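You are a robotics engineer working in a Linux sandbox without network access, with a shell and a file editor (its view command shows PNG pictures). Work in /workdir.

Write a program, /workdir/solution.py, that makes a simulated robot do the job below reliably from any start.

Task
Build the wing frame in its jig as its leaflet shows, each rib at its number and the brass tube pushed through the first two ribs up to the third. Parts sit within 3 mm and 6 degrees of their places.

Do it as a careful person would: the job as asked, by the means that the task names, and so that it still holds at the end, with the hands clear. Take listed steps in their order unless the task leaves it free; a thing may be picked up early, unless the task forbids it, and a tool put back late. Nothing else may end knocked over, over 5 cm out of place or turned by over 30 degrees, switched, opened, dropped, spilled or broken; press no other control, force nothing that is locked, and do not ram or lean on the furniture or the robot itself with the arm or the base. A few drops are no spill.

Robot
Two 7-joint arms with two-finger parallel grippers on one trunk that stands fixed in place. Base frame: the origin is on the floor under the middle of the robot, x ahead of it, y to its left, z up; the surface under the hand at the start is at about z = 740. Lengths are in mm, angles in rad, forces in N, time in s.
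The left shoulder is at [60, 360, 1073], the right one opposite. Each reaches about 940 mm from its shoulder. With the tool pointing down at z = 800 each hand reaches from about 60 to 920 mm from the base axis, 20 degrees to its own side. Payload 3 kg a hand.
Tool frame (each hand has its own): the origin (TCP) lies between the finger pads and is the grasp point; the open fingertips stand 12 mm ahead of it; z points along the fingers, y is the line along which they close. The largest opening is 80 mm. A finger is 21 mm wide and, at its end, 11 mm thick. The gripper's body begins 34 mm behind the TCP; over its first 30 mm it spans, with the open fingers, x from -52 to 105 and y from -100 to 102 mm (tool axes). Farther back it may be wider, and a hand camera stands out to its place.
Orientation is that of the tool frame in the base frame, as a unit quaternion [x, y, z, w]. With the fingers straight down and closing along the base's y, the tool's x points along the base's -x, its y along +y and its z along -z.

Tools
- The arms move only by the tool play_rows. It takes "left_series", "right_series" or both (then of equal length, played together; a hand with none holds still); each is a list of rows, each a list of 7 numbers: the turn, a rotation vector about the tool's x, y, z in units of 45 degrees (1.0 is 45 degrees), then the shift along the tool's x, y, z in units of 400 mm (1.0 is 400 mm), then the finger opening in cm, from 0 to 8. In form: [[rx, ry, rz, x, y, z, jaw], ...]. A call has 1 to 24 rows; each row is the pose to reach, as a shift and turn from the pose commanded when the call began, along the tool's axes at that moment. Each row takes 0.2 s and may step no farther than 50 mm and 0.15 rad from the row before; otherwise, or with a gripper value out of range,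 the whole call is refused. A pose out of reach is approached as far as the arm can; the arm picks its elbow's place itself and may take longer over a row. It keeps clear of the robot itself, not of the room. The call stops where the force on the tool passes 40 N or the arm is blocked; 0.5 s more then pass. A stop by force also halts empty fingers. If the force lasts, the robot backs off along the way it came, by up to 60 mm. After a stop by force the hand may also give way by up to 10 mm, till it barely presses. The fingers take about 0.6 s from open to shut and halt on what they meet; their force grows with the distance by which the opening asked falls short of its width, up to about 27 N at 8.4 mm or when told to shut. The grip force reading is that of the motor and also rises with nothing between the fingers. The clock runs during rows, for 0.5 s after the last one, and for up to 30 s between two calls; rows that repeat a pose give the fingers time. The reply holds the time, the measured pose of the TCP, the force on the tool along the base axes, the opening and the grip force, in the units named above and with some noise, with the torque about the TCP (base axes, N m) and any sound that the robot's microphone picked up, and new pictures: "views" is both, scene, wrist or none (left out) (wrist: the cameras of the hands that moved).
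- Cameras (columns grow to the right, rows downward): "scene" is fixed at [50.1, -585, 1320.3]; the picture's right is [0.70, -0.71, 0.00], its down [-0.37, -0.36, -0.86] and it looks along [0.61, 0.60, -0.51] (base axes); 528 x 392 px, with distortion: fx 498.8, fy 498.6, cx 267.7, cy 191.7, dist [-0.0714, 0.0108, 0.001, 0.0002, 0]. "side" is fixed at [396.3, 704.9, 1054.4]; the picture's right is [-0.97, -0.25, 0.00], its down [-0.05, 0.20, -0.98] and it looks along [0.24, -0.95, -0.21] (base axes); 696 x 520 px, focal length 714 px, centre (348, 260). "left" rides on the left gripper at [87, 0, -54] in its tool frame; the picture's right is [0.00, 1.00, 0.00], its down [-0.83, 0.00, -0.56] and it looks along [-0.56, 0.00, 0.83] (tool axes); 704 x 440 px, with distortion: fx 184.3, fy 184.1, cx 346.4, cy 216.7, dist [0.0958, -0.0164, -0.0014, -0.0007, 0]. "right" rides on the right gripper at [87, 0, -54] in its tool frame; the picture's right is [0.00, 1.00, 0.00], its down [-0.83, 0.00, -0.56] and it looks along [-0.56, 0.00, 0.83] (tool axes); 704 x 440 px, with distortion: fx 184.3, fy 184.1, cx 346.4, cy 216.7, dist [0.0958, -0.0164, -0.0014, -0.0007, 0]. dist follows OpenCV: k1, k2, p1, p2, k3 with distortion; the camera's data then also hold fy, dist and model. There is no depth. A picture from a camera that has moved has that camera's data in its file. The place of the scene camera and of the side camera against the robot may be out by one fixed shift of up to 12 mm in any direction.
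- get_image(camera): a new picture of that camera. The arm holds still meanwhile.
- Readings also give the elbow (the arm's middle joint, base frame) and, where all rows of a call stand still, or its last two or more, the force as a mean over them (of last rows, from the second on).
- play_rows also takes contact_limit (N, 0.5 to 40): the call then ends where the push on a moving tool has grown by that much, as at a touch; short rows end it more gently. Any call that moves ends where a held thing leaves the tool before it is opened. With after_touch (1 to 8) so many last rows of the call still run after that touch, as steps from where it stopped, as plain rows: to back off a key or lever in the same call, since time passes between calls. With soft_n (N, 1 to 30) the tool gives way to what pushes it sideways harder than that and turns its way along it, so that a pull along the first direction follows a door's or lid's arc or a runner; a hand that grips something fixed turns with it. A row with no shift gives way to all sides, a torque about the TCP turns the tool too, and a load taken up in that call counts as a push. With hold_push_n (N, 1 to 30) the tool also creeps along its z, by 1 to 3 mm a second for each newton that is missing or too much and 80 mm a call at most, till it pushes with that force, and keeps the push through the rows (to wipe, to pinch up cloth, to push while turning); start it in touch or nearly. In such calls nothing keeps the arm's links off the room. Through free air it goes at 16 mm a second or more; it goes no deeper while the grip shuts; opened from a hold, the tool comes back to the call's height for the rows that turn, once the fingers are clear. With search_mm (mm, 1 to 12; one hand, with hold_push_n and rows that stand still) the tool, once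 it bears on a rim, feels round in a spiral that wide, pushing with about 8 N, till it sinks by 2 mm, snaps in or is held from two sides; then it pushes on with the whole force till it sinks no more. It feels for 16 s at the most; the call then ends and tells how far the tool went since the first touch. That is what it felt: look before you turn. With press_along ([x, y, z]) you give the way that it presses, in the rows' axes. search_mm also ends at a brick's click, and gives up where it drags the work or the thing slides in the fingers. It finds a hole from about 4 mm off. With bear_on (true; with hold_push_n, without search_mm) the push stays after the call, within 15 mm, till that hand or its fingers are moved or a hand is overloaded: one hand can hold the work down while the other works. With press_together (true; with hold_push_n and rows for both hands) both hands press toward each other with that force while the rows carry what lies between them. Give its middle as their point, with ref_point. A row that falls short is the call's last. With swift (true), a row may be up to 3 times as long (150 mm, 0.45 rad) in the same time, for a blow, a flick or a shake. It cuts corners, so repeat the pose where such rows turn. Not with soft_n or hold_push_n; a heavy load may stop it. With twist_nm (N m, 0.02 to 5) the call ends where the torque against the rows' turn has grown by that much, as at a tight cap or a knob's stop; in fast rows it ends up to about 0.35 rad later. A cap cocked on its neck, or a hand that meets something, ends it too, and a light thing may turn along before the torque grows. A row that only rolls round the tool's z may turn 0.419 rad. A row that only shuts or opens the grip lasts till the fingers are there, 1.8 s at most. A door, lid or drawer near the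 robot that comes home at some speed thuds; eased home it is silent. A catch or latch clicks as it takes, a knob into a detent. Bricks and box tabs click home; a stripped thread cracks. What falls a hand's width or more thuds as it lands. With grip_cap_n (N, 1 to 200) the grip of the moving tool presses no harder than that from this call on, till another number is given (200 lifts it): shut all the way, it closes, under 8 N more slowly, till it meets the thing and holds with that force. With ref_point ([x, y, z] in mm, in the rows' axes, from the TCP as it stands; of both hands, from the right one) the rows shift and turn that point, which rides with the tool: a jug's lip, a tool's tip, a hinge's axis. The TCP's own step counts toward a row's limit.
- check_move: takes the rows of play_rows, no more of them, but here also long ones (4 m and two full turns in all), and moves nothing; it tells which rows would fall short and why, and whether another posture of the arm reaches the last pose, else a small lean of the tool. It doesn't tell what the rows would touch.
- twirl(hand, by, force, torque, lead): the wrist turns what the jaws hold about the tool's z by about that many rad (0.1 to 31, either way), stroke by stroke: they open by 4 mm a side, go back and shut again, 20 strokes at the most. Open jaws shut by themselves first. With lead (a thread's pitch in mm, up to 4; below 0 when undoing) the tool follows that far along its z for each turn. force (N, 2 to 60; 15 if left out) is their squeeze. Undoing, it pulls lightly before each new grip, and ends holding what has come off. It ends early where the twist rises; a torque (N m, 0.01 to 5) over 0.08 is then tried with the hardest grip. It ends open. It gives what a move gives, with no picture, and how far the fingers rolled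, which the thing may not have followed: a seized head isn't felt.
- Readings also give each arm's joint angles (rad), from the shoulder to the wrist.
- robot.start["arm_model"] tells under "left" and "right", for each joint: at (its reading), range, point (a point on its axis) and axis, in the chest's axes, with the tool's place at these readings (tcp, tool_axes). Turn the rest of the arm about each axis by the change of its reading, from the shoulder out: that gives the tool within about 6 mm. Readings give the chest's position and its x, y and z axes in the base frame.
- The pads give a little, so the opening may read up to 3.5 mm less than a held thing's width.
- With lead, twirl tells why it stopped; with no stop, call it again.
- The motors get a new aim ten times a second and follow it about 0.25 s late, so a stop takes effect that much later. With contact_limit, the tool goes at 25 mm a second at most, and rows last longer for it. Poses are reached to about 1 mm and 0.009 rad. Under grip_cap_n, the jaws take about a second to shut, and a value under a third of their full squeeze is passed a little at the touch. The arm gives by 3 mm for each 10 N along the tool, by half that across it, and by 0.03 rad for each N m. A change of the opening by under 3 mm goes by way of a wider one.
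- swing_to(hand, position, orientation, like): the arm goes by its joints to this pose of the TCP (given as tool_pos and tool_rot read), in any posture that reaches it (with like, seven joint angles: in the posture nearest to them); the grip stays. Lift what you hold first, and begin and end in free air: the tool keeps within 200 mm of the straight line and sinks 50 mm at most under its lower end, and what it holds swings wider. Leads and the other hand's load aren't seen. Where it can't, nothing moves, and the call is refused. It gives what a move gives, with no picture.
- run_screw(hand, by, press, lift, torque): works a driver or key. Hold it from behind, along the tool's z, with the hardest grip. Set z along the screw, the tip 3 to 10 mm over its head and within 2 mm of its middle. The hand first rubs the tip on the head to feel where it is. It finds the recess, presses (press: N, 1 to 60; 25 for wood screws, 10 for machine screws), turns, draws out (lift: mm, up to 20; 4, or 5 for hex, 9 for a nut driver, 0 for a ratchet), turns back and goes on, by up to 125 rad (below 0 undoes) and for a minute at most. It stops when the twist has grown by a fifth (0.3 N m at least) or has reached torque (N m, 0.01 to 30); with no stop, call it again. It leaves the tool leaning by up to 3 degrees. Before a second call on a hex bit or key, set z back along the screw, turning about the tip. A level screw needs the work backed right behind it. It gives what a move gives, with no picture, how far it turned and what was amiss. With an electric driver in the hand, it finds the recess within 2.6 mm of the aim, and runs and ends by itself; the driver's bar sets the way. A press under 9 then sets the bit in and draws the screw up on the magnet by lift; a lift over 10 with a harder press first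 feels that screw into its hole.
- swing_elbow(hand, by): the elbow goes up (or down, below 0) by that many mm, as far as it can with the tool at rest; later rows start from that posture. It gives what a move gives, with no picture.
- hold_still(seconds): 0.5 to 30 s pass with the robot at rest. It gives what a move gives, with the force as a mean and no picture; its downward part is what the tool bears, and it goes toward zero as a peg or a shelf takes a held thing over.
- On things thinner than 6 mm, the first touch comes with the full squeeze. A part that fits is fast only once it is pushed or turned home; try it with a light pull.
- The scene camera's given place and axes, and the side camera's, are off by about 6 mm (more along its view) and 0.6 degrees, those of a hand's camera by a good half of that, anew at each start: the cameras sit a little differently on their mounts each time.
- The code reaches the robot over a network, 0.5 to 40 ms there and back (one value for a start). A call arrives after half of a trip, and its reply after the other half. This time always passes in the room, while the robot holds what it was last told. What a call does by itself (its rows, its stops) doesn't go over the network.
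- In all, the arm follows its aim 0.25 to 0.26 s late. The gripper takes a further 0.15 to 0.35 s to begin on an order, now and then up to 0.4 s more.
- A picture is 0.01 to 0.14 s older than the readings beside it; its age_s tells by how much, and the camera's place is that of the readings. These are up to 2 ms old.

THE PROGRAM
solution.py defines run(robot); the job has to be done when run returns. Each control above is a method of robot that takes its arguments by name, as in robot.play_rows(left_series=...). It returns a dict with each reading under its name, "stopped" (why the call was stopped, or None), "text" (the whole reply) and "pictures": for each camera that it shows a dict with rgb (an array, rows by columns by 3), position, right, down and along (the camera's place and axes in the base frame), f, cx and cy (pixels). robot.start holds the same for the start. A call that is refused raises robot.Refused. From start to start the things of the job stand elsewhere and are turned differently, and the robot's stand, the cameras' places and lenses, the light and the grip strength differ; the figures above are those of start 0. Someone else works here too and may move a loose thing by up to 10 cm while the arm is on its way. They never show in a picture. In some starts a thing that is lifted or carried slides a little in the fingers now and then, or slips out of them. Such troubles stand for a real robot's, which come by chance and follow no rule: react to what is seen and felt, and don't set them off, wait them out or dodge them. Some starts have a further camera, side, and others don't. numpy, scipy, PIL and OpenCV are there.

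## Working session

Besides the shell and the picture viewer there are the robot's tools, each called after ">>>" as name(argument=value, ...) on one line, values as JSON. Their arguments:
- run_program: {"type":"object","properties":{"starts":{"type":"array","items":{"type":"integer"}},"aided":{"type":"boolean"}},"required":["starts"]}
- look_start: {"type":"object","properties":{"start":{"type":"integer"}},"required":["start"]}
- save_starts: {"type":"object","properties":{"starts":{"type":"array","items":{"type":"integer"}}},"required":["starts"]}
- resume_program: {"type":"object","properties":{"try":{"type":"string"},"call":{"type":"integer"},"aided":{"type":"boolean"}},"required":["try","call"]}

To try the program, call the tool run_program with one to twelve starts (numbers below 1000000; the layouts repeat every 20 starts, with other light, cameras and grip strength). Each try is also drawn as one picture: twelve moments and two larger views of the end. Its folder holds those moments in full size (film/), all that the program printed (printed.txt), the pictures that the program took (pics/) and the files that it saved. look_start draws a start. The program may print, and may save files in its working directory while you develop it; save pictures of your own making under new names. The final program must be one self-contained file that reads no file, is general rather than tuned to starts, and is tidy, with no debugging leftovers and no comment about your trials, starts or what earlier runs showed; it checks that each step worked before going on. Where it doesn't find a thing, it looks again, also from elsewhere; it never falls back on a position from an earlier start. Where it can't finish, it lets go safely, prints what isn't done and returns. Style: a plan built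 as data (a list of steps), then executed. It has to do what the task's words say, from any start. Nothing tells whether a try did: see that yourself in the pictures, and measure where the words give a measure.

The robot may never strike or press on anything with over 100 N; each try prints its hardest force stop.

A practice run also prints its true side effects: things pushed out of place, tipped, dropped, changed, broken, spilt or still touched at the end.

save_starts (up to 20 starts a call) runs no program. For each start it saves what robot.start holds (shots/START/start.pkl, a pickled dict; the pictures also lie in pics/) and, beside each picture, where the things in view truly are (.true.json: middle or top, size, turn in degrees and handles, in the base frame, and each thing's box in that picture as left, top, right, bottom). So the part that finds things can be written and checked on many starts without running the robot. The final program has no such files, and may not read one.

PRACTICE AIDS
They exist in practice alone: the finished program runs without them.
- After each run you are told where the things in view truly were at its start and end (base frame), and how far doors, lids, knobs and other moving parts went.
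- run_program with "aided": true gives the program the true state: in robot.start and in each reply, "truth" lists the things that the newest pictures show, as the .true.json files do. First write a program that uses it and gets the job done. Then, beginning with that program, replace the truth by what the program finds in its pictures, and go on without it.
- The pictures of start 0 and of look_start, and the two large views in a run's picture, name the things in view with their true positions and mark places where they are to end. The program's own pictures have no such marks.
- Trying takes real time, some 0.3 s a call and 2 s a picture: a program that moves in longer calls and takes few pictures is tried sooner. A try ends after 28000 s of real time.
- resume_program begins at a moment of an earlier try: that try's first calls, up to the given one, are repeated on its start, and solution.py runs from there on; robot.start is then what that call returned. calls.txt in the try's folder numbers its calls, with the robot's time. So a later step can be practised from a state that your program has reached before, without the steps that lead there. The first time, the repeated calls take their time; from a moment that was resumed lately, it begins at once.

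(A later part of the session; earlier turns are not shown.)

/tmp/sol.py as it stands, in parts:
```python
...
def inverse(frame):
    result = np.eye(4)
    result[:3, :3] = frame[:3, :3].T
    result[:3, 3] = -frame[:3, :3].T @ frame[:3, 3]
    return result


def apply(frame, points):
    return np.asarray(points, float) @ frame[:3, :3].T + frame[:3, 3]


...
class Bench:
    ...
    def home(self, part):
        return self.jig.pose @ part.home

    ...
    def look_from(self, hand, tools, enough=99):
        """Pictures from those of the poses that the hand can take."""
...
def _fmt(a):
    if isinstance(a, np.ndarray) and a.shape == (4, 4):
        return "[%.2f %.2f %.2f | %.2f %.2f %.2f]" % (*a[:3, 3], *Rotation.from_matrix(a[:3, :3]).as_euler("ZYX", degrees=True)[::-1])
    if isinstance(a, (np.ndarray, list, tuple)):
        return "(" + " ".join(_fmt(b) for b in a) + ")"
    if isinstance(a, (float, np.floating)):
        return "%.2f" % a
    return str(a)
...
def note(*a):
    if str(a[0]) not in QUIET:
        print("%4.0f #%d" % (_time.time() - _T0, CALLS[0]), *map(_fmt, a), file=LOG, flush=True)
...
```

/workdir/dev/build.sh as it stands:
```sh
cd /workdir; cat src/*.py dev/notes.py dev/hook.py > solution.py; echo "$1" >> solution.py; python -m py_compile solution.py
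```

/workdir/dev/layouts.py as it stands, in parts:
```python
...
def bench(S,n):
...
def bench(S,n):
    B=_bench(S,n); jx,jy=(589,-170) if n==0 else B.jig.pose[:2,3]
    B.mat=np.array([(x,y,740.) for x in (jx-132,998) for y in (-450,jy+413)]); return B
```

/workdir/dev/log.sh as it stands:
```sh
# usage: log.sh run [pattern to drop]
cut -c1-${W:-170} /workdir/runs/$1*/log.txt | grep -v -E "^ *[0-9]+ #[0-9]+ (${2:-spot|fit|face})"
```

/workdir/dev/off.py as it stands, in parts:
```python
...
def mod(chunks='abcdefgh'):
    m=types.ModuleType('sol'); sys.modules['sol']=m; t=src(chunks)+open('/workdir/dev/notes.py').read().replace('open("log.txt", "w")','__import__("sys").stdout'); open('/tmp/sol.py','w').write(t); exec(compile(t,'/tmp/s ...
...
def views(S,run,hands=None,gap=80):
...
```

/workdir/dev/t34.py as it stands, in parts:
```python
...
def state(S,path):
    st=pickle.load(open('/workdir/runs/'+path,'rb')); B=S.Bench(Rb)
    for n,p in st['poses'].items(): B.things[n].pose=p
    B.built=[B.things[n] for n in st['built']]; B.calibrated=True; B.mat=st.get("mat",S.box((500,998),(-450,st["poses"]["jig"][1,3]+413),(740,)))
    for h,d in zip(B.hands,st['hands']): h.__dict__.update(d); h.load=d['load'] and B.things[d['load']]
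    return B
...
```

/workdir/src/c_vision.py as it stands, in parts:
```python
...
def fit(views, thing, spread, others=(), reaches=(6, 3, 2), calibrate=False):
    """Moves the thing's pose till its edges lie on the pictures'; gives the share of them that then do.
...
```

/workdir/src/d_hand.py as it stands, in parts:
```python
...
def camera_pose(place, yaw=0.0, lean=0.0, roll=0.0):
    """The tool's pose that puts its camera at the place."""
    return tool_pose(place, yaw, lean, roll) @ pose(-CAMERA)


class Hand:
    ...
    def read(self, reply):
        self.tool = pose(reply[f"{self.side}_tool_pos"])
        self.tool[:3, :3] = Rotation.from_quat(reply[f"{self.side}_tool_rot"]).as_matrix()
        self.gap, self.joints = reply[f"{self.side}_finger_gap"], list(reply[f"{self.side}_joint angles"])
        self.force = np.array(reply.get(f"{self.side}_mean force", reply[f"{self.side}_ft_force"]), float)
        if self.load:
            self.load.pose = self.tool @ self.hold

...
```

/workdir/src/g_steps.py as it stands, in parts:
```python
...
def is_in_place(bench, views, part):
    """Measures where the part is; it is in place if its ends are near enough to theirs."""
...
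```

View /workdir/runs/044_start119/film.png

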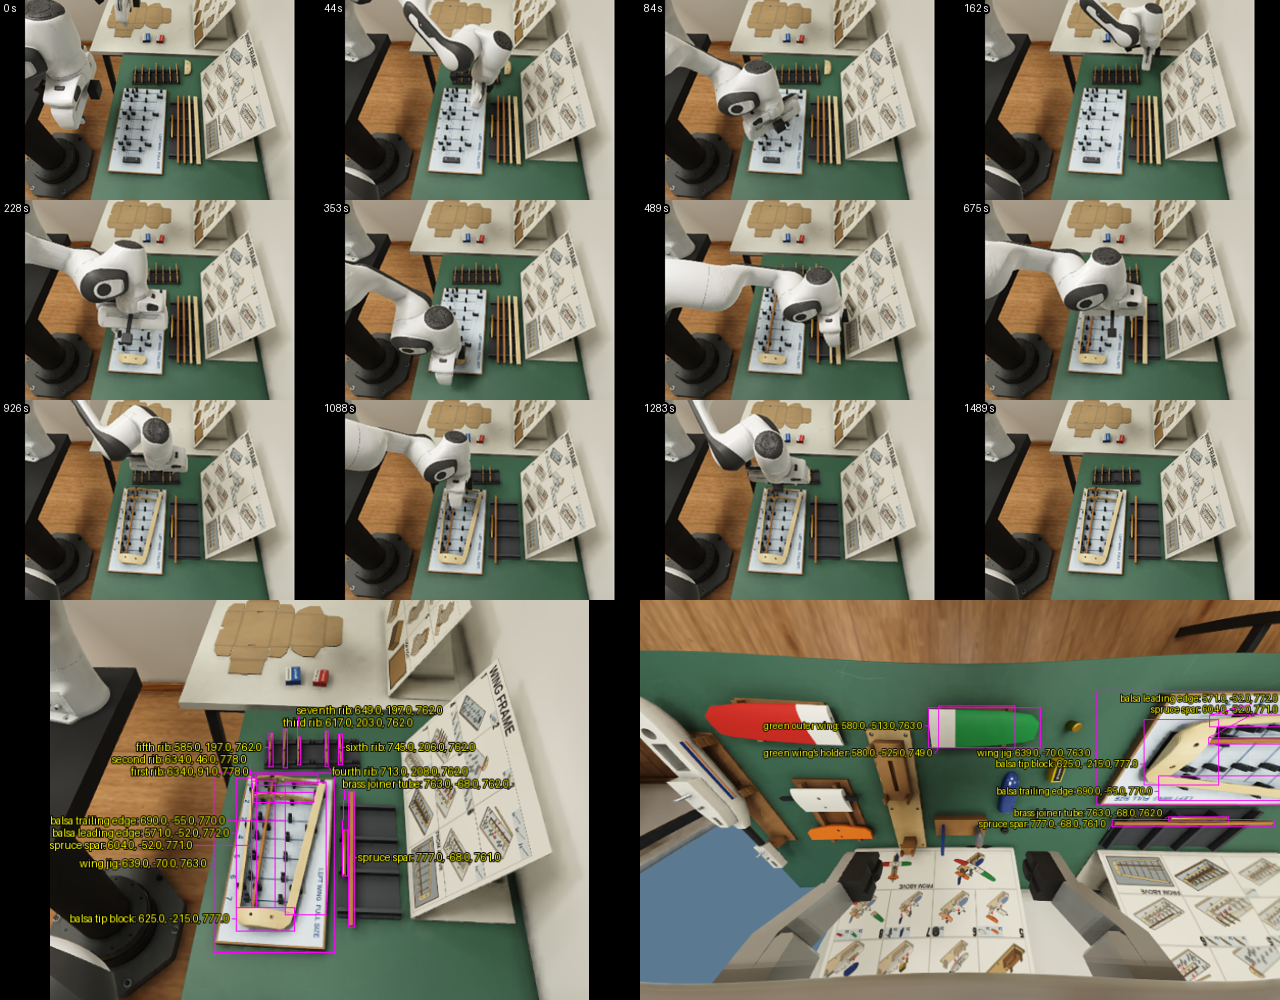

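```bash
cd /workdir; cat dev/sh.py; ls runs/044_start119/pics | wc -l; ls runs/044_start119/pics | tr '\n' ' ' | sed 's/[0-9]*_[a-z]*.json//g' | fold -w 200; ls runs/044_start119 runs/044_start119/film; head -5 runs/044_start119/calls.txt; grep -n get_image runs/044_start119/calls.txt | awk '{print NR": "$0}' | sed -n 1,200p | cut -c1-60 | awk 'NR>=30 && NR<=110' | paste - - - 
```

```text
import sys,glob
from off import *
run=sys.argv[1]; ims=[]; sc=float(os.environ.get('SC',1)); crop=eval(os.environ.get('CROP','None'))
for n in sys.argv[3:]:
    f=glob.glob(f'{run}/pics/{int(n):03d}_*.png')[0]; im=np.array(Image.open(f).convert('RGB'))
    if crop: im=im[crop[1]:crop[3],crop[0]:crop[2]]
    im=cv2.resize((255*(im/255.)**0.8).astype(np.uint8),None,fx=sc,fy=sc,interpolation=cv2.INTER_CUBIC); cv2.putText(im,n,(5,20),0,.7,(255,255,0),2); ims.append(im)
grid(ims,int(sys.argv[2]))
356
 000_left.png  000_right.png  000_scene.png  000_side.png  007_right.png  009_right.png  011_right.png  019_left.png  021_left.png  023_left.png  026_left.png  028_left.png  031_left.png  035_left.png
  042_right.png  044_right.png  047_right.png  049_right.png  053_right.png  060_left.png  063_left.png  066_left.png  068_left.png  070_left.png  073_left.png  082_left.png  085_left.png  087_left.pn
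g  089_left.png  1006_right.png  1008_right.png  116_left.png  125_right.png  127_right.png  129_right.png  136_left.png  138_left.png  140_left.png  144_left.png  146_left.png  152_right.png  154_rig
ht.png  156_right.png  159_right.png  162_right.png  165_right.png  167_right.png  169_right.png  171_right.png  200_right.png  220_right.png  222_right.png  226_right.png  228_right.png  230_right.pn
g  232_right.png  234_right.png  250_right.png  275_right.png  278_right.png  280_right.png  283_right.png  286_right.png  288_right.png  290_right.png  292_right.png  295_right.png  323_right.png  32
5_right.png  327_right.png  329_right.png  331_right.png  349_right.png  373_right.png  375_right.png  377_right.png  380_right.png  384_right.png  412_right.png  414_right.png  416_right.png  418_rig
ht.png  421_right.png  442_right.png  444_right.png  447_right.png  449_right.png  451_right.png  478_right.png  498_right.png  500_right.png  502_right.png  505_right.png  512_left.png  514_left.png 
 516_left.png  518_left.png  542_left.png  560_left.png  562_left.png  565_left.png  567_left.png  570_left.png  572_left.png  599_left.png  620_left.png  622_left.png  628_right.png  630_right.png  6
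32_right.png  637_left.png  640_left.png  643_left.png  645_left.png  651_right.png  653_right.png  655_right.png  657_right.png  685_right.png  698_right.png  700_right.png  705_right.png  707_right.
png  709_right.png  716_left.png  718_left.png  720_left.png  723_left.png  725_left.png  731_right.png  733_right.png  735_right.png  737_right.png  763_right.png  772_right.png  774_right.png  779_r
ight.png  781_right.png  783_right.png  789_left.png  791_left.png  793_left.png  796_left.png  798_left.png  804_right.png  806_right.png  808_right.png  810_right.png  833_right.png  843_right.png  
845_right.png  850_right.png  852_right.png  854_right.png  860_left.png  862_left.png  864_left.png  868_left.png  870_left.png  876_right.png  878_right.png  880_right.png  882_right.png  909_right.
png  928_right.png  930_right.png  935_right.png  937_right.png  939_right.png  944_left.png  946_left.png  949_left.png  951_left.png  958_right.png  960_right.png  962_right.png  964_right.png  991_
right.png runs/044_start119:
calls.txt
film
film.png
hunt_134.pkl
log.txt
pics
printed.txt
solution.py
state_168.pkl
state_191.pkl
state_214.pkl
state_248.pkl
state_308.pkl
state_341.pkl
state_434.pkl
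state_462.pkl
state_48.pkl
state_490.pkl
state_517.pkl
state_550.pkl
state_634.pkl
state_710.pkl
state_778.pkl
state_853.pkl
state_90.pkl
state_933.pkl

runs/044_start119/film:
00_0s.png
01_44s.png
02_84s.png
03_162s.png
04_228s.png
05_353s.png
06_489s.png
07_675s.png
08_926s.png
09_1088s.png
10_1283s.png
11_1489s.png
1 2.3 s play_rows
2 5.6 s play_rows
3 6.3 s play_rows
4 11.7 s play_rows
5 11.7 s get_image
30: 111:111 245.1 s get_image	31: 113:113 247.4 s get_image	32: 115:115 249.8 s get_image
33: 118:118 260.1 s get_image	34: 120:120 262.1 s get_image	35: 125:125 284.3 s get_image
36: 127:127 287.3 s get_image	37: 129:129 290.0 s get_image	38: 131:131 292.8 s get_image
39: 134:134 299.2 s get_image	40: 136:136 331.8 s get_image	41: 138:138 334.1 s get_image
42: 140:140 336.0 s get_image	43: 142:142 339.5 s get_image	44: 170:170 367.2 s get_image
45: 189:189 388.0 s get_image	46: 191:191 390.3 s get_image	47: 194:194 397.7 s get_image
48: 196:196 399.6 s get_image	49: 198:198 401.9 s get_image	50: 200:200 404.1 s get_image
51: 202:202 408.6 s get_image	52: 217:217 429.7 s get_image	53: 241:241 458.9 s get_image
54: 243:243 461.2 s get_image	55: 245:245 463.6 s get_image	56: 248:248 467.6 s get_image
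57: 251:251 475.2 s get_image	58: 253:253 477.2 s get_image	59: 255:255 479.3 s get_image
60: 257:257 481.3 s get_image	61: 259:259 489.1 s get_image	62: 286:286 520.0 s get_image
63: 288:288 522.0 s get_image	64: 290:290 524.3 s get_image	65: 292:292 526.4 s get_image
66: 294:294 529.4 s get_image	67: 311:311 552.0 s get_image	68: 334:334 578.9 s get_image
69: 336:336 581.2 s get_image	70: 338:338 583.6 s get_image	71: 341:341 587.6 s get_image
72: 345:345 595.3 s get_image	73: 372:372 626.5 s get_image	74: 374:374 628.5 s get_image
75: 376:376 630.6 s get_image	76: 378:378 632.5 s get_image	77: 380:380 640.9 s get_image
78: 401:401 670.9 s get_image	79: 403:403 672.8 s get_image	80: 405:405 675.1 s get_image
81: 407:407 677.3 s get_image	82: 409:409 680.4 s get_image	83: 436:436 707.6 s get_image
84: 455:455 732.3 s get_image	85: 457:457 734.6 s get_image	86: 459:459 736.9 s get_image
87: 462:462 741.0 s get_image	88: 468:468 755.2 s get_image	89: 470:470 757.6 s get_image
90: 472:472 759.5 s get_image	91: 474:474 762.0 s get_image	92: 497:497 794.8 s get_image
93: 515:515 819.7 s get_image	94: 517:517 822.1 s get_image	95: 520:520 828.4 s get_image
96: 522:522 830.7 s get_image	97: 524:524 832.6 s get_image	98: 526:526 835.2 s get_image
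99: 553:553 865.9 s get_image	100: 573:573 888.1 s get_image	101: 575:575 890.6 s get_image
102: 581:581 906.4 s get_image	103: 583:583 908.8 s get_image	104: 585:585 911.1 s get_image
105: 590:590 923.2 s get_image	106: 592:592 925.6 s get_image	107: 595:595 936.8 s get_image
108: 597:597 938.7 s get_image	109: 603:603 958.3 s get_image	110: 605:605 960.6 s get_image
```

```bash
cd /workdir; SC=1.6 CROP='(150,60,550,330)' python dev/sh.py runs/044_start119 2 560 562 620 622 698 700
```

```text
(no output)
```

View /workdir/pics/sheet.png

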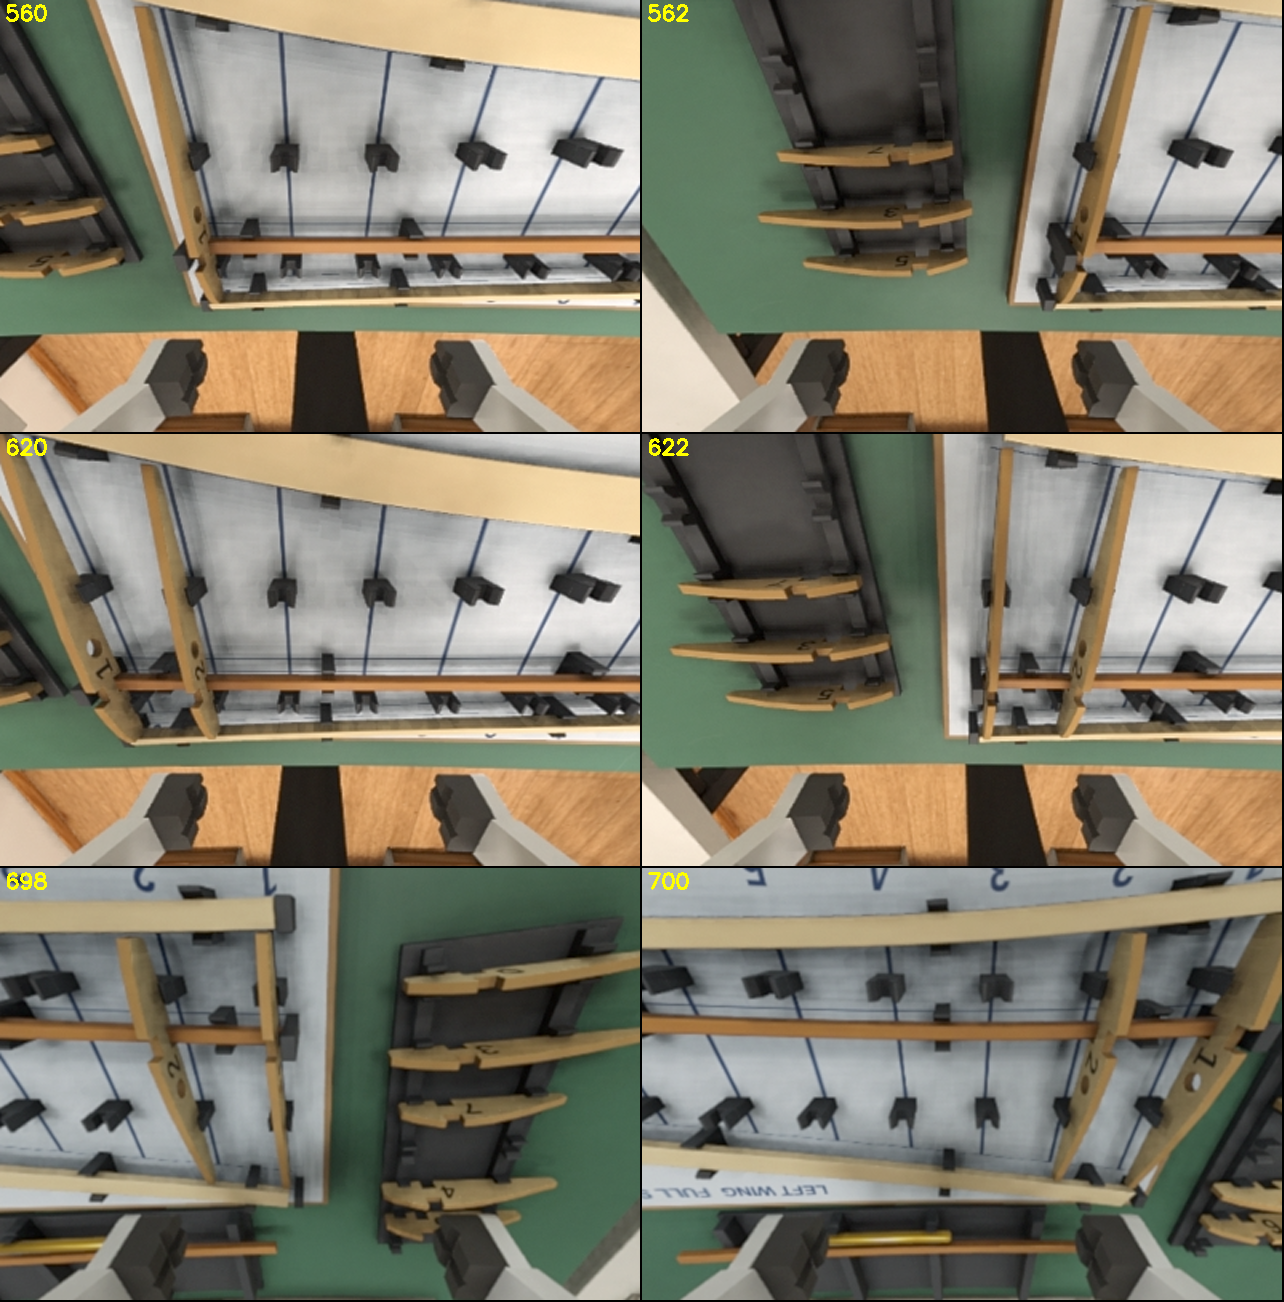

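```bash
cd /workdir; cat dev/off.py; cat dev/t34.py; cat dev/t54.py; cat dev/ed.py
```

```text
import sys,json,glob,os,pickle,types,time
import numpy as np, cv2
from PIL import Image
np.set_printoptions(precision=2,suppress=True,linewidth=170)
def src(chunks='abcde'):
    return ''.join(open(f).read() for f in sorted(glob.glob('/workdir/src/*.py')) if os.path.basename(f)[0] in chunks)
def mod(chunks='abcdefgh'):
    m=types.ModuleType('sol'); sys.modules['sol']=m; t=src(chunks)+open('/workdir/dev/notes.py').read().replace('open("log.txt", "w")','__import__("sys").stdout'); open('/tmp/sol.py','w').write(t); exec(compile(t,'/tmp/sol.py','exec'),m.__dict__); return m
MOUNT=None; PAT=os.environ.get('PAT','*')
def views(S,run,hands=None,gap=80):
    hands=hands or {s:types.SimpleNamespace(side=s,gap=gap,tool=None,mount_error=np.eye(4)) for s in ('left','right')}
    M=S.twist(np.array([87,0,-53.4,-0.467,-0.468,1.519])); out=[]
    for f in sorted(glob.glob(run+'/pics/'+PAT+'.png')):
        n=os.path.basename(f)[:-4]; side=n.split('_')[1]
        if side not in hands or n.startswith('000'): continue
        p=json.load(open(f[:-4]+'.json')); p['rgb']=np.array(Image.open(f).convert('RGB'))
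        G=S.pose(p['position']); G[:3,:3]=np.transpose([p['right'],p['down'],p['along']])
        hands[side].tool=G@S.inverse(M)
        v=S.View(hands[side],p); v.name=n; out.append(v)
    return out
def grid(ims,cols,f='/workdir/pics/sheet.png'):
    ims=[np.clip(i,0,255).astype(np.uint8) for i in ims]; h=max(i.shape[0] for i in ims); w=max(i.shape[1] for i in ims)
    ims=[np.pad(i,((0,h+2-i.shape[0]),(0,w+2-i.shape[1]),(0,0))) for i in ims]
    while len(ims)%cols: ims.append(0*ims[0])
    Image.fromarray(np.vstack([np.hstack(ims[i:i+cols]) for i in range(0,len(ims),cols)])).save(f)
def overlay(S,v,things,others=(),sc=2,mask=False):
    im=cv2.resize((255*(v.rgb/255.)**0.75).astype(np.uint8),None,fx=sc,fy=sc,interpolation=cv2.INTER_CUBIC)
    if mask:
        m=cv2.resize(v.clear,None,fx=sc,fy=sc,interpolation=cv2.INTER_NEAREST); im[m==0]=(im[m==0]*[1,.6,1]).astype(np.uint8)
    for t in things:
        smp=S.outline_samples(v,t,[o for o in others if o is not t]); p,px,n,g=S.find_edges(v,t,smp,2,False)
        uv=v.project(S.apply(t.pose,p)); g=g&(abs(np.sum((px-uv)*n,1))<1)
        for u,k in zip(uv,g): cv2.circle(im,tuple(np.round((u+.5)*sc-.5).astype(int)),1,(0,255,255) if k else (255,0,0),-1)
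    return im
from off import *
from layouts import Rb
def state(S,path):
    st=pickle.load(open('/workdir/runs/'+path,'rb')); B=S.Bench(Rb)
    for n,p in st['poses'].items(): B.things[n].pose=p
    B.built=[B.things[n] for n in st['built']]; B.calibrated=True; B.mat=st.get("mat",S.box((500,998),(-450,st["poses"]["jig"][1,3]+413),(740,)))
    for h,d in zip(B.hands,st['hands']): h.__dict__.update(d); h.load=d['load'] and B.things[d['load']]
    return B
if __name__=='__main__':
    S=mod('abcdefg')
    B=state(S,'026_start32/'+os.path.basename(glob.glob('/workdir/runs/026_start32/state_*')[0])); p=B.things['tip block']
    print(S._fmt(B.leaflet.pose),S._fmt(p.pose))
    r=S.choose_route(B,p,[B.home(p)]); h=r.grip.hand; tool=S.moved(r.grip.tool,(p.pose-r.source)[:3,3]); print(S._fmt(tool))
    for back,up,asides in ((0, 70, (60, -60, 0)), (0, 120, (-110, 110, 30, -30)), (70, 90, (60, -60, 0)), (140, 110, (60, -60, 0))):
        for a in asides:
            t=S.moved(tool@S.pose((-20,a,0)),(-back,0,up)); print(back,up,a,'%.0f'%h.spare_reach(t),B.is_free(h,t,80),h.yaw(t))
import warnings; warnings.simplefilter('ignore')
from layouts import *
import ik
S=mod('abcdefg'); pose=S.pose
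S.note=lambda *a: None
rng=np.random.default_rng(int(sys.argv[1]))
arms={s:ik.Arm(s) for s in ('left','right')}
def feas(h,*stops):
    a=arms[h.side]; q,_,_=a.track(a.at,h.path(a.T,h.aim,60,ease=False)); tools=[]
    for s,e in zip((h.aim,*stops),stops): tools+=h.path(s,e,60,ease=False)
    return a.track(q,tools)[1]
for nm,roll in (('rib 1',90),('rib 1',-90),('rib 7',90),('rib 7',-90),('rib 4',90),('tip block',180),('tip block',90),('upper spar',0),('upper spar',90),('leading edge',-90),('trailing edge',0),('trailing edge',180),('tube',0)):
    B=bench(S,int(rng.integers(20))); p=B.things[nm]; p.tumbled=True
    for h in B.hands: h.aim=h.tool=h.rest
    for _ in range(5000):
        L=pose((rng.uniform(420,750),rng.uniform(-200,250),0),z=rng.uniform(0,360),x=roll); L[2,3]=740-S.apply(L,p.shape.corners)[:,2].min()
        if B.fits(p.shape,S.moved(L,2*S.UP),15,p): break
    p.pose=L; home=B.home(p); st=[home,S.landing(B,p)] if nm!='tube' else [home@pose((x,0,0)) for x in (42,96)]
    t=time.time(); r=S.choose_route(B,p,st); txt='%s %d (%.0f %.0f) %.1fs '%(nm,roll,*L[:2,3],time.time()-t)
    if not r: print(txt,'NONE'); continue
    print(txt,S.describe(r.grip,r.source), r.push and S.describe_push(r.push)); g=r.grip; goals=S.proper_grips(B,p,st); h=g.hand; h.aim=h.tool=S.moved(g.tool,35*S.UP)
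    while g.makeshift:
        h=g.hand; h.load,h.hold,h.gap=p,g.hold,g.width-1; t=time.time()
        w=next(S.handovers(h,r.rungs),None)
        if not w: print('   no handover'); break
        g,place=w; a,b=place@S.inverse(h.hold),place@S.inverse(g.hold)
        print('    ->',S.describe(g,None),'%.1fs'%(time.time()-t),'z',a[:3,2],b[:3,2],'margins %.2f %.2f'%(feas(h,a),feas(g.hand,b@pose((0,0,-150)),b)))
        h.load=None; h.aim=h.tool=h.rest; g.hand.aim=g.hand.tool=b
def sub(f,a,b,n=1):
    import glob
    f=glob.glob('/workdir/src/'+f+'_*.py')[0] if len(f)==1 else f
    s=open(f).read(); assert a in s,(f,a); open(f,'w').write(s.replace(a,b) if n==0 else s.replace(a,b,n))
def cut(f,a,b,new):
    import glob
    f=glob.glob('/workdir/src/'+f+'_*.py')[0] if len(f)==1 else f
    s=open(f).read(); i=s.index(a); j=s.index(b,i+1) if b else len(s); open(f,'w').write(s[:i]+new+s[j:])
```

```bash
cd /workdir; W=190 sh dev/log.sh 044_start119 'face|STATE|ribs|parked|drag|can_go|spot|found' | awk '/STEP stand rib 1 at/{f=1} /STEP stand rib 2 at its number 2/{f=0} f' | head -150
```

```text
1257 #462 STEP stand rib 1 at its number 0
1257 #462 route rib 1 7.33 Lf x20 z19.5 l0 r0 o16 c7 None
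1279 #472 fit rib 1 3 0.97 [682.48 181.82 752.16 | 0.01 0.00 94.04]
1279 #472 fit rib holder 3 0.71 [681.39 196.82 740.00 | -0.00 -0.00 4.14]
1279 #472 route rib 1 7.33 Lf x20 z19.5 l0 r0 o16 c7 None
1283 #474 last look rib 1 0.96 116 [-0.36 0.08 -0.03 | 0.00 -0.00 0.03]
1299 #489 gripped rib 1 3.90 4.00 (0.90 -0.33 0.34) (0.00 -0.08 -0.03)
1329 #496 guard [0.31 0.07 0.12 | -0.15 -0.08 0.15] (0.10 -0.50 -0.40)
1330 #497 fit jig 1 0.93 [639.31 -69.46 753.95 | -0.02 0.03 0.08]
1330 #497 HOLD rib 1 0.88 0.39 3.90
1341 #505 press (0.00 0.20 -7.10) (-0.01 0.03 -0.04)
1343 #506 press (-0.10 0.00 -15.20) (0.29 -0.15 -0.11)
1345 #507 press (-0.30 -0.10 -21.80) (0.27 -0.13 0.08)
1348 #508 press (-0.30 0.10 -22.30) (-0.24 0.00 3.84)
1350 #509 press (-0.10 0.00 -22.40) (-0.50 -0.44 4.54)
1350 #509 poke 0 0 23 [0.16 0.00 0.38 | -0.10 0.08 -0.20] (-0.50 -0.44 4.54)
1364 #517 fit jig 2 0.94 [639.06 -69.25 754.04 | -0.01 0.03 0.08]
1364 #517 fit rib 1 2 0.90 [604.15 91.05 767.25 | 0.05 0.33 0.01]
1364 #517 PLACED rib 1 0.90 [-1.20 0.34 0.53 | 0.07 0.29 -0.07] (1.20 0.38 0.71)
1364 #517 STEP stand rib 2 at its number 0
1365 #517 route rib 2 7.33 Lf x20 z19.5 l0 r0 o16 c7 None
1377 #524 fit rib 2 3 0.97 [778.64 188.10 751.80 | 0.01 -0.00 94.19]
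1377 #524 fit rib holder 3 0.57 [682.14 196.45 740.00 | -0.00 -0.00 4.05]
1377 #524 route rib 2 7.33 Lf x20 z19.5 l0 r0 o16 c7 None
1380 #526 last look rib 2 0.96 110 [0.15 0.29 0.08 | 0.00 0.00 -0.12]
1397 #549 gripped rib 2 3.60 4.00 (0.35 0.13 -0.10) (-0.09 0.04 -0.04)
1413 #553 fit jig 1 0.91 [639.03 -69.36 753.92 | 0.02 0.04 0.06]
1413 #553 HOLD rib 2 0.92 0.43 3.60
1428 #565 press (0.40 0.20 -6.90) (0.41 -0.16 0.00)
1431 #566 press (0.50 -0.20 -8.90) (-0.27 0.05 3.42)
1435 #567 press (0.10 -0.30 -9.20) (-1.05 0.04 4.46)
1437 #568 press (0.30 0.00 -12.00) (-0.91 0.24 2.05)
1440 #569 press (0.40 0.10 -12.20) (-0.62 -0.34 4.12)
1440 #569 poke 0 0 14 [0.19 -0.36 1.95 | -0.02 0.07 -0.17] (-0.62 -0.34 4.12)
1454 #575 fit jig 2 0.94 [639.22 -68.89 753.91 | -0.05 0.08 0.08]
1454 #575 fit rib 2 2 0.90 [604.50 46.95 768.51 | -0.36 2.59 -0.05]
1454 #575 PLACED rib 2 0.90 [-1.08 -0.13 1.97 | -0.30 2.51 -0.12] (1.16 0.33 3.44)
1454 #575 SETBACK the rib 2 is not in its place 
1495 #592 fit jig 5 0.92 [638.61 -70.18 754.20 | -0.00 -0.00 0.02]
1496 #592 fit jig 5 0.10 [636.56 -63.34 754.20 | -0.00 0.00 179.71]
1497 #592 fit stick holder 5 0.68 [810.45 -67.94 740.00 | 0.00 0.00 0.73]
1498 #592 fit rib holder 5 0.75 [681.72 196.55 740.00 | 0.00 0.00 4.09]
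1499 #592 fit leaflet 5 0.68 [887.71 19.95 740.00 | -0.00 -0.00 -0.06]
1513 #597 fit rib holder 7 0.78 [681.78 196.31 740.00 | -0.00 -0.00 4.12]
1516 #597 fit upper spar 5 0.98 [777.18 -68.80 757.88 | 0.00 -0.00 90.97]
1516 #597 fit upper spar 5 0.98 [776.98 -68.73 758.52 | 0.00 0.01 90.96]
1516 #597 fit rib 2 5 0.00 [679.89 179.35 752.00 | -0.00 0.00 94.12]
1516 #597 fit rib 2 5 0.95 [602.84 45.69 769.18 | -0.35 2.58 0.01]
1516 #597 fit rib 3 5 0.72 [618.17 176.87 751.98 | 0.00 -0.00 93.93]
1516 #597 fit rib 3 5 0.72 [618.18 176.87 752.01 | 0.00 -0.00 93.93]
1517 #597 fit rib 4 5 0.97 [714.85 183.84 752.00 | 0.00 0.00 94.25]
1517 #597 fit rib 4 5 0.97 [714.85 183.86 751.98 | 0.00 0.00 94.25]
1517 #597 fit rib 5 5 0.76 [586.56 174.50 752.04 | 0.00 0.00 93.96]
1517 #597 fit rib 5 5 0.76 [586.59 174.49 752.09 | 0.00 0.00 93.97]
1518 #597 fit rib 6 5 0.96 [746.91 186.22 751.97 | -0.00 -0.00 94.37]
1518 #597 fit rib 6 5 0.96 [746.92 186.24 751.89 | 0.00 0.00 94.37]
1518 #597 fit rib 7 5 0.84 [649.98 179.17 752.01 | 0.00 -0.00 93.94]
1518 #597 fit rib 7 5 0.84 [649.99 179.17 752.00 | 0.00 0.00 93.95]
1519 #597 fit tube 5 0.96 [762.72 -68.64 761.96 | 0.01 -0.25 90.80]
1519 #597 fit tube 5 0.95 [762.73 -68.73 761.94 | 0.01 -0.28 90.81]
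1519 #597 fit tube 5 0.96 [762.71 -68.57 762.00 | 0.01 -0.24 90.80]
1519 #597 fit tube 5 0.96 [762.72 -68.65 761.96 | 0.01 -0.27 90.81]
1520 #597 fit tube 5 0.96 [762.73 -68.74 761.94 | 0.01 -0.30 90.82]
1520 #597 fit tube 5 0.96 [762.71 -68.57 762.00 | 0.01 -0.26 90.81]
1520 #597 fit stick holder 5 0.71 [810.44 -67.94 740.00 | 0.00 0.00 0.72]
1520 #597 fit rib holder 5 0.93 [681.81 196.55 740.00 | -0.00 -0.00 4.09]
1520 #597 STEP stand rib 2 at its number 1
1520 #597 route rib 2 3.33 R x20 z19.5 l0 r0 o16 c3 None
1544 #607 fit rib 2 3 0.95 [604.66 45.74 768.99 | -0.35 2.58 -0.10]
1544 #607 route rib 2 3.33 R x20 z19.5 l0 r0 o16 c3 None
1547 #609 last look rib 2 0.95 96 [0.22 -0.34 0.01 | 0.00 0.00 0.07]
1567 #633 gripped rib 2 3.80 4.00 (0.71 -0.74 -0.45) (0.12 -0.18 0.10)
1574 #636 fit jig 1 0.96 [638.40 -70.16 754.09 | 0.07 -0.00 -0.00]
1574 #636 HOLD rib 2 0.88 0.02 3.80
1583 #642 press (0.30 -0.40 -6.80) (0.07 0.11 0.01)
1585 #643 press (0.50 0.10 -11.90) (-0.39 -0.16 1.97)
1588 #644 press (0.80 0.00 -12.00) (-0.49 0.04 4.74)
1591 #645 press (0.90 0.20 -12.10) (0.10 -0.25 5.12)
1591 #645 poke 0 0 14 [1.05 0.25 1.56 | 0.05 0.12 -0.11] (0.10 -0.24 5.12)
1602 #651 fit jig 2 0.95 [638.76 -70.13 754.03 | 0.12 0.01 0.01]
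1602 #651 fit rib 2 2 0.93 [605.57 45.49 769.11 | -0.38 2.34 0.11]
1602 #651 PLACED rib 2 0.93 [0.31 -0.35 2.13 | -0.51 2.33 0.10] (0.34 0.41 3.50)
1602 #651 SETBACK the rib 2 is not in its place 
1637 #670 fit jig 6 0.93 [638.64 -70.02 754.20 | -0.00 -0.00 -0.00]
1638 #670 fit jig 6 0.23 [637.17 -58.15 754.20 | -0.00 0.00 179.77]
1639 #670 fit stick holder 6 0.61 [809.92 -67.67 740.00 | 0.00 0.00 0.82]
1640 #670 fit rib holder 6 0.82 [681.71 196.39 740.00 | 0.00 -0.00 4.14]
1642 #670 fit leaflet 6 0.59 [887.22 21.00 740.00 | 0.00 -0.00 -0.34]
1653 #675 fit rib holder 8 0.83 [681.82 196.30 740.00 | 0.00 -0.00 4.10]
1657 #675 fit upper spar 6 0.86 [777.06 -68.72 757.89 | 0.00 0.00 90.94]
1658 #675 fit upper spar 6 0.86 [777.12 -68.73 757.80 | 0.00 0.00 90.94]
1658 #675 fit rib 2 6 0.00 [682.92 180.84 752.00 | -0.00 -0.00 94.10]
1658 #675 fit rib 2 6 0.94 [604.69 45.59 769.28 | -0.38 2.34 0.23]
1658 #675 fit rib 3 6 0.97 [618.87 176.80 752.19 | -0.00 0.00 94.18]
1659 #675 fit rib 3 6 0.97 [618.86 176.82 752.17 | 0.00 0.00 94.18]
1659 #675 fit rib 4 6 0.97 [714.68 183.86 751.86 | 0.00 0.00 94.11]
1659 #675 fit rib 4 6 0.97 [714.68 183.87 751.86 | 0.00 0.00 94.11]
1659 #675 fit rib 5 6 0.97 [586.29 174.53 752.17 | 0.00 0.00 93.99]
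1660 #675 fit rib 5 6 0.97 [586.30 174.53 752.24 | 0.00 0.00 93.98]
1660 #675 fit rib 6 6 0.93 [746.51 186.10 752.06 | 0.00 0.00 94.13]
1660 #675 fit rib 6 6 0.93 [746.53 186.11 752.03 | -0.00 0.00 94.14]
1660 #675 fit rib 7 6 0.95 [651.10 179.52 752.08 | -0.00 0.00 94.31]
1660 #675 fit rib 7 6 0.95 [651.09 179.53 752.08 | 0.00 -0.00 94.30]
1661 #675 fit tube 6 0.97 [762.55 -68.63 761.84 | -0.00 -0.73 91.17]
1661 #675 fit tube 6 0.97 [762.63 -68.70 761.74 | -0.00 -0.67 91.17]
1661 #675 fit tube 6 0.97 [762.56 -68.55 761.80 | -0.00 -0.48 91.03]
1662 #675 fit tube 6 0.97 [762.52 -68.63 761.88 | 0.00 -0.77 91.20]
1662 #675 fit tube 6 0.97 [762.60 -68.70 761.76 | 0.00 -0.74 91.20]
1662 #675 fit tube 6 0.94 [762.92 -68.28 761.30 | 0.01 0.57 90.34]
1662 #675 fit stick holder 6 0.63 [809.91 -67.68 740.00 | 0.00 0.00 0.82]
1662 #675 fit rib holder 6 0.88 [681.71 196.39 740.00 | 0.00 -0.00 4.16]
```

```bash
cd /workdir/dev; cat > t70.py <<'EOF'
from t34 import *
S=mod('abcdefg'); S.note=lambda *a: None
run=sys.argv[1]; B=state(S,run+'/'+sys.argv[2]); hands={h.side:h for h in B.hands}
for h in B.hands: h.gap=80
V={int(v.name.split('_')[0]):v for v in views(S,'/workdir/runs/'+run,hands)}
names=sys.argv[3].split(',')
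for grp in sys.argv[4:]:
    vs=[V[int(k)] for k in grp.split(',')]
    for n in names: B.things[n].pose=B.home(B.things[n])
    B.fit(vs,B.jig,S.NUDGED)
    for n in names:
        p=B.things[n]; sh=B.fit(vs,p,S.IN_PLACE); off=S.inverse(B.home(p))@p.pose
        print(grp,n,'%.2f'%sh,S._fmt(off),(S.apply(off,p.shape.ends)-p.shape.ends).round(2).tolist())
EOF
python t70.py 044_start119 state_517.pkl 'lower spar,leading edge,trailing edge,rib 1' 498,500,502,505 560,562 620,622 628,630,632 651,653,655 698,700 772,774 1006,1008
```

```text
498,500,502,505 lower spar 0.98 [0.00 0.41 0.12 | 1.23 -0.11 -0.05] [[0.0, 0.52, -0.17], [0.0, 0.29, 0.4]]
498,500,502,505 leading edge 0.92 [0.59 0.11 0.33 | 0.80 -0.05 0.15] [[0.59, -0.26, 0.21], [0.59, 0.49, 0.45]]
498,500,502,505 trailing edge 0.98 [-1.41 0.25 0.21 | -0.25 -0.13 -0.02] [[-1.41, 0.31, -0.12], [-1.41, 0.19, 0.55]]
498,500,502,505 rib 1 0.34 [-1.85 1.79 -3.11 | -0.13 0.23 0.34] [[-1.85, 1.58, -2.97], [-1.86, 2.35, -3.51]]
560,562 lower spar 0.88 [0.03 2.56 -2.75 | -0.35 1.79 1.50] [[0.15, -1.28, 1.83], [-0.1, 6.41, -7.34]]
560,562 leading edge 0.83 [-0.31 0.05 0.93 | -0.00 -0.66 -0.42] [[-0.3, 1.11, -0.77], [-0.33, -1.02, 2.62]]
560,562 trailing edge 0.93 [-1.77 0.11 -0.68 | 0.17 -0.58 0.10] [[-1.76, -0.13, -2.16], [-1.77, 0.36, 0.8]]
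560,562 rib 1 0.93 [-1.17 0.39 0.63 | 0.13 0.31 -0.08] [[-1.17, 0.44, 0.82], [-1.17, 0.25, 0.12]]
620,622 lower spar 0.89 [-0.00 2.47 -0.55 | -0.31 0.38 0.12] [[0.0, 2.16, 0.41], [-0.01, 2.78, -1.52]]
620,622 leading edge 0.88 [0.71 0.23 0.85 | -0.04 -0.35 -0.11] [[0.72, 0.52, -0.05], [0.71, -0.06, 1.74]]
620,622 trailing edge 0.97 [-1.41 -0.01 0.79 | -0.96 0.30 -0.21] [[-1.4, 0.52, 1.55], [-1.41, -0.55, 0.02]]
620,622 rib 1 0.91 [-0.88 0.11 2.40 | -0.73 2.64 0.13] [[-0.85, 0.03, 4.04], [-0.99, 0.32, -2.02]]
628,630,632 lower spar 0.94 [0.55 4.00 -3.34 | 0.33 -2.75 -1.38] [[0.76, 7.55, -10.4], [0.34, 0.45, 3.73]]
628,630,632 leading edge 0.93 [0.17 1.24 -0.95 | 0.28 -1.02 -0.61] [[0.2, 2.81, -3.56], [0.14, -0.32, 1.66]]
628,630,632 trailing edge 0.98 [-0.49 -0.17 0.51 | -0.47 0.31 -0.12] [[-0.49, 0.14, 1.31], [-0.49, -0.48, -0.29]]
628,630,632 rib 1 0.83 [-2.42 0.61 2.57 | -0.46 0.86 -0.79] [[-2.41, 1.11, 3.11], [-2.44, -0.71, 1.12]]
651,653,655 lower spar 0.52 [-0.24 -0.25 -4.64 | -0.38 3.83 -1.52] [[0.14, 3.64, 5.19], [-0.62, -4.15, -14.47]]
651,653,655 leading edge 0.96 [0.46 0.08 0.74 | -0.06 -0.21 0.12] [[0.46, -0.22, 0.21], [0.46, 0.38, 1.27]]
651,653,655 trailing edge 0.95 [-1.16 -0.03 0.17 | -0.28 0.37 -0.52] [[-1.15, 1.31, 1.12], [-1.17, -1.37, -0.79]]
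651,653,655 rib 1 0.93 [-0.77 0.02 2.76 | -0.38 2.32 0.07] [[-0.74, -0.03, 4.2], [-0.85, 0.13, -1.14]]
698,700 lower spar 0.48 [-0.89 -0.11 -3.67 | -0.27 4.41 -1.89] [[-0.38, 4.73, 7.64], [-1.41, -4.94, -14.98]]
698,700 leading edge 0.95 [0.49 0.07 -2.00 | 0.41 -1.20 0.14] [[0.53, -0.28, -5.08], [0.46, 0.43, 1.08]]
698,700 trailing edge 0.91 [-1.51 1.02 1.07 | -0.10 0.15 -0.25] [[-1.51, 1.65, 1.45], [-1.51, 0.39, 0.69]]
698,700 rib 1 0.91 [-0.67 0.13 2.45 | -0.48 2.21 -0.10] [[-0.65, 0.19, 3.82], [-0.74, -0.03, -1.25]]
772,774 lower spar 0.56 [0.52 -0.16 -3.79 | -0.09 -4.37 1.31] [[0.98, -3.52, -14.99], [0.05, 3.2, 7.4]]
772,774 leading edge 0.96 [0.40 0.17 0.02 | 0.35 -0.39 0.11] [[0.41, -0.12, -0.99], [0.4, 0.45, 1.02]]
772,774 trailing edge 0.93 [-1.36 0.24 0.53 | -0.23 0.06 -0.09] [[-1.36, 0.48, 0.69], [-1.36, -0.01, 0.37]]
772,774 rib 1 0.94 [-0.71 0.19 2.40 | -0.55 2.21 -0.09] [[-0.68, 0.24, 3.78], [-0.78, 0.04, -1.3]]
1006,1008 lower spar 0.50 [-0.98 -0.14 -3.93 | -0.14 4.63 -1.83] [[-0.42, 4.54, 7.94], [-1.53, -4.83, -15.79]]
1006,1008 leading edge 0.96 [1.16 -0.02 -2.32 | 1.75 -0.95 0.23] [[1.18, -0.62, -4.75], [1.14, 0.57, 0.11]]
1006,1008 trailing edge 0.91 [-1.16 0.76 1.10 | -0.11 0.32 -0.43] [[-1.16, 1.85, 1.93], [-1.17, -0.33, 0.27]]
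1006,1008 rib 1 0.90 [-1.14 0.29 2.19 | -0.42 2.21 0.06] [[-1.12, 0.24, 3.57], [-1.22, 0.39, -1.51]]
```

```bash
cd /workdir; SC=5 CROP='(240,60,365,185)' python dev/sh.py runs/044_start119 2 698 772 685 763
```

```text
(no output)
```

View /workdir/pics/sheet.png

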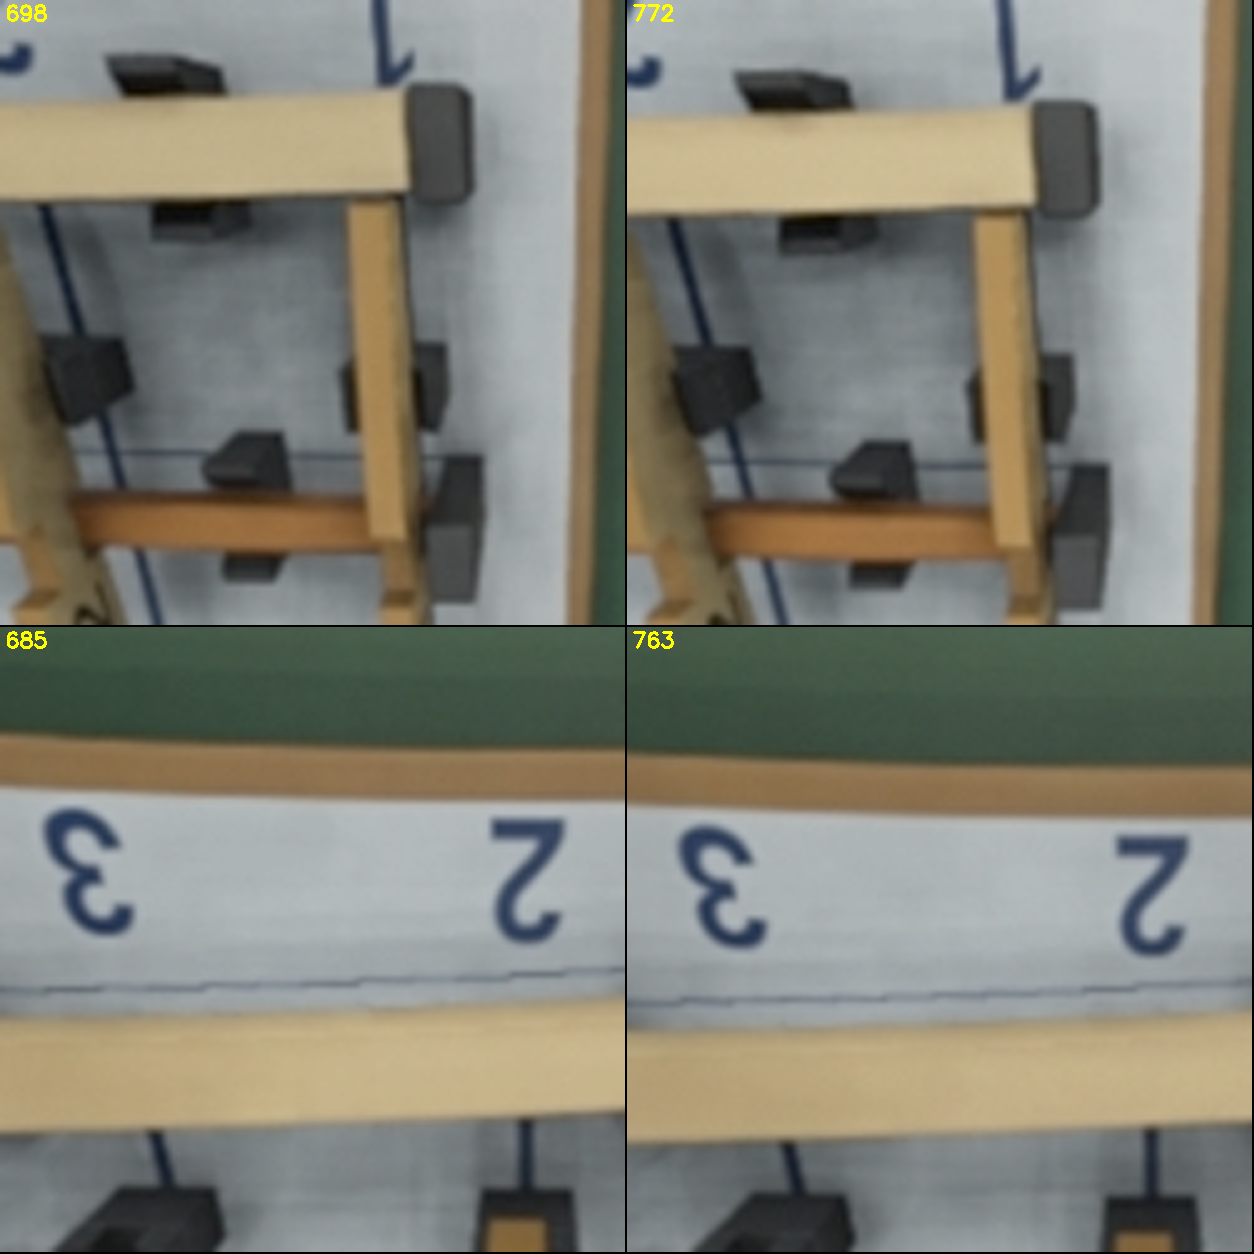

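```bash
cd /workdir; cat > dev/x7.py <<'EOF'
RESUME = "/workdir/runs/044_start119/state_550.pkl"
def main(bench):
    robot = bench.hands[0].robot
    rep = robot.hold_still(seconds=0.5)
    for h in bench.hands:
        h.load = None; h.read(rep); h.aim = h.tool; h.jaw = 80
    rib = bench.things["rib 2"]; rib.pose = bench.home(rib)
    def tell(tag):
        rep = robot.get_image(camera="scene")
        tr = rep["truth"]; tr = tr["things"] if isinstance(tr, dict) else tr
        for t in tr:
            if any(k in t["name"] for k in ("spar", "first", "second", "leading", "jig")): note(tag, {k: v for k, v in t.items() if k not in ("box", "size")})
    tell("A")
    J = bench.jig.pose
    views = bench.look_from(bench.hands[0], [J @ camera_pose((-130, 135, 45), 0, 28), J @ camera_pose((-120, 100, 50), 20, 25), J @ camera_pose((-33, 60, 60), 90, 20)])
    views += bench.look_from(bench.hands[1], [J @ camera_pose((-33, 240, 55), -90, 25), J @ camera_pose((-70, 230, 55), -60, 25), J @ camera_pose((10, 230, 55), -120, 25)])
    for n in ("lower spar", "rib 1", "rib 2", "leading edge"):
        is_in_place(bench, views, bench.things[n])
    tell("B")
EOF
sh dev/build.sh "$(cat dev/x7.py)"
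```

```text
(no output)
```

>>> resume_program(try="044_start119", call=575, aided=true)

```text
start 119: the program ran to its end; ended at 891 s after 3 calls; force stops 0; side effects: none; picture: runs/045_start119/film.png
truly, at the start (base frame, mm): wing jig middle [639.0, -70.0, 763.0], turned -90.0 degrees; first rib middle [680.0, 211.0, 762.0], turned 4.0 degrees; second rib middle [776.0, 216.0, 762.0], turned 4.0 degrees; third rib middle [617.0, 203.0, 762.0], turned 4.0 degrees; fourth rib middle [713.0, 208.0, 762.0], turned 4.0 degrees; fifth rib middle [585.0, 197.0, 762.0], turned 4.0 degrees; sixth rib middle [745.0, 206.0, 762.0], turned 4.0 degrees; seventh rib middle [649.0, 197.0, 762.0], turned 4.0 degrees; spruce spar middle [786.0, -68.0, 761.0], turned -89.0 degrees; spruce spar middle [809.0, -68.0, 761.0], turned -89.0 degrees; balsa leading edge middle [832.0, -67.0, 763.0], turned -89.0 degrees; balsa trailing edge middle [859.0, -67.0, 761.0], turned -89.0 degrees; brass joiner tube middle [763.0, -68.0, 762.0], turned -89.0 degrees; balsa tip block middle [828.0, 266.0, 750.0], turned -2.0 degrees; rib holder middle [681.0, 196.0, 749.0], turned 4.0 degrees; brass nose weight middle [580.0, -370.0, 752.0], turned -90.0 degrees
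truly, at the end (base frame, mm): wing jig middle [636.0, -70.0, 763.0], turned -91.0 degrees; first rib middle [636.0, 90.0, 777.0], turned -90.0 degrees; second rib middle [635.0, 46.0, 777.0], turned -90.0 degrees; third rib middle [617.0, 203.0, 762.0], turned 4.0 degrees; fourth rib middle [713.0, 208.0, 762.0], turned 4.0 degrees; fifth rib middle [586.0, 196.0, 762.0], turned 4.0 degrees; sixth rib middle [746.0, 206.0, 762.0], turned 4.0 degrees; seventh rib middle [650.0, 197.0, 762.0], turned 4.0 degrees; spruce spar middle [777.0, -69.0, 761.0], turned -86.0 degrees; spruce spar middle [794.0, -68.0, 761.0], turned -89.0 degrees; balsa leading edge middle [817.0, -68.0, 762.0], turned -90.0 degrees; balsa trailing edge middle [869.0, -70.0, 761.0], turned -97.0 degrees; brass joiner tube middle [763.0, -68.0, 762.0], turned -89.0 degrees; balsa tip block middle [621.0, -215.0, 777.0], turned -91.0 degrees; rib holder middle [682.0, 196.0, 749.0], turned 4.0 degrees; green outer wing middle [580.0, -513.0, 763.0], turned -90.0 degrees
truly, parts that move: brown mailer right lid wing turns from 90 (shut) to 0 (open) degrees: 0 at the start, 0 to 0 on the way, 0 at the end; brown mailer right back ear turns from 90 (shut) to 0 (open) degrees: 0 at the start, 0 to 0 on the way, 0 at the end
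```

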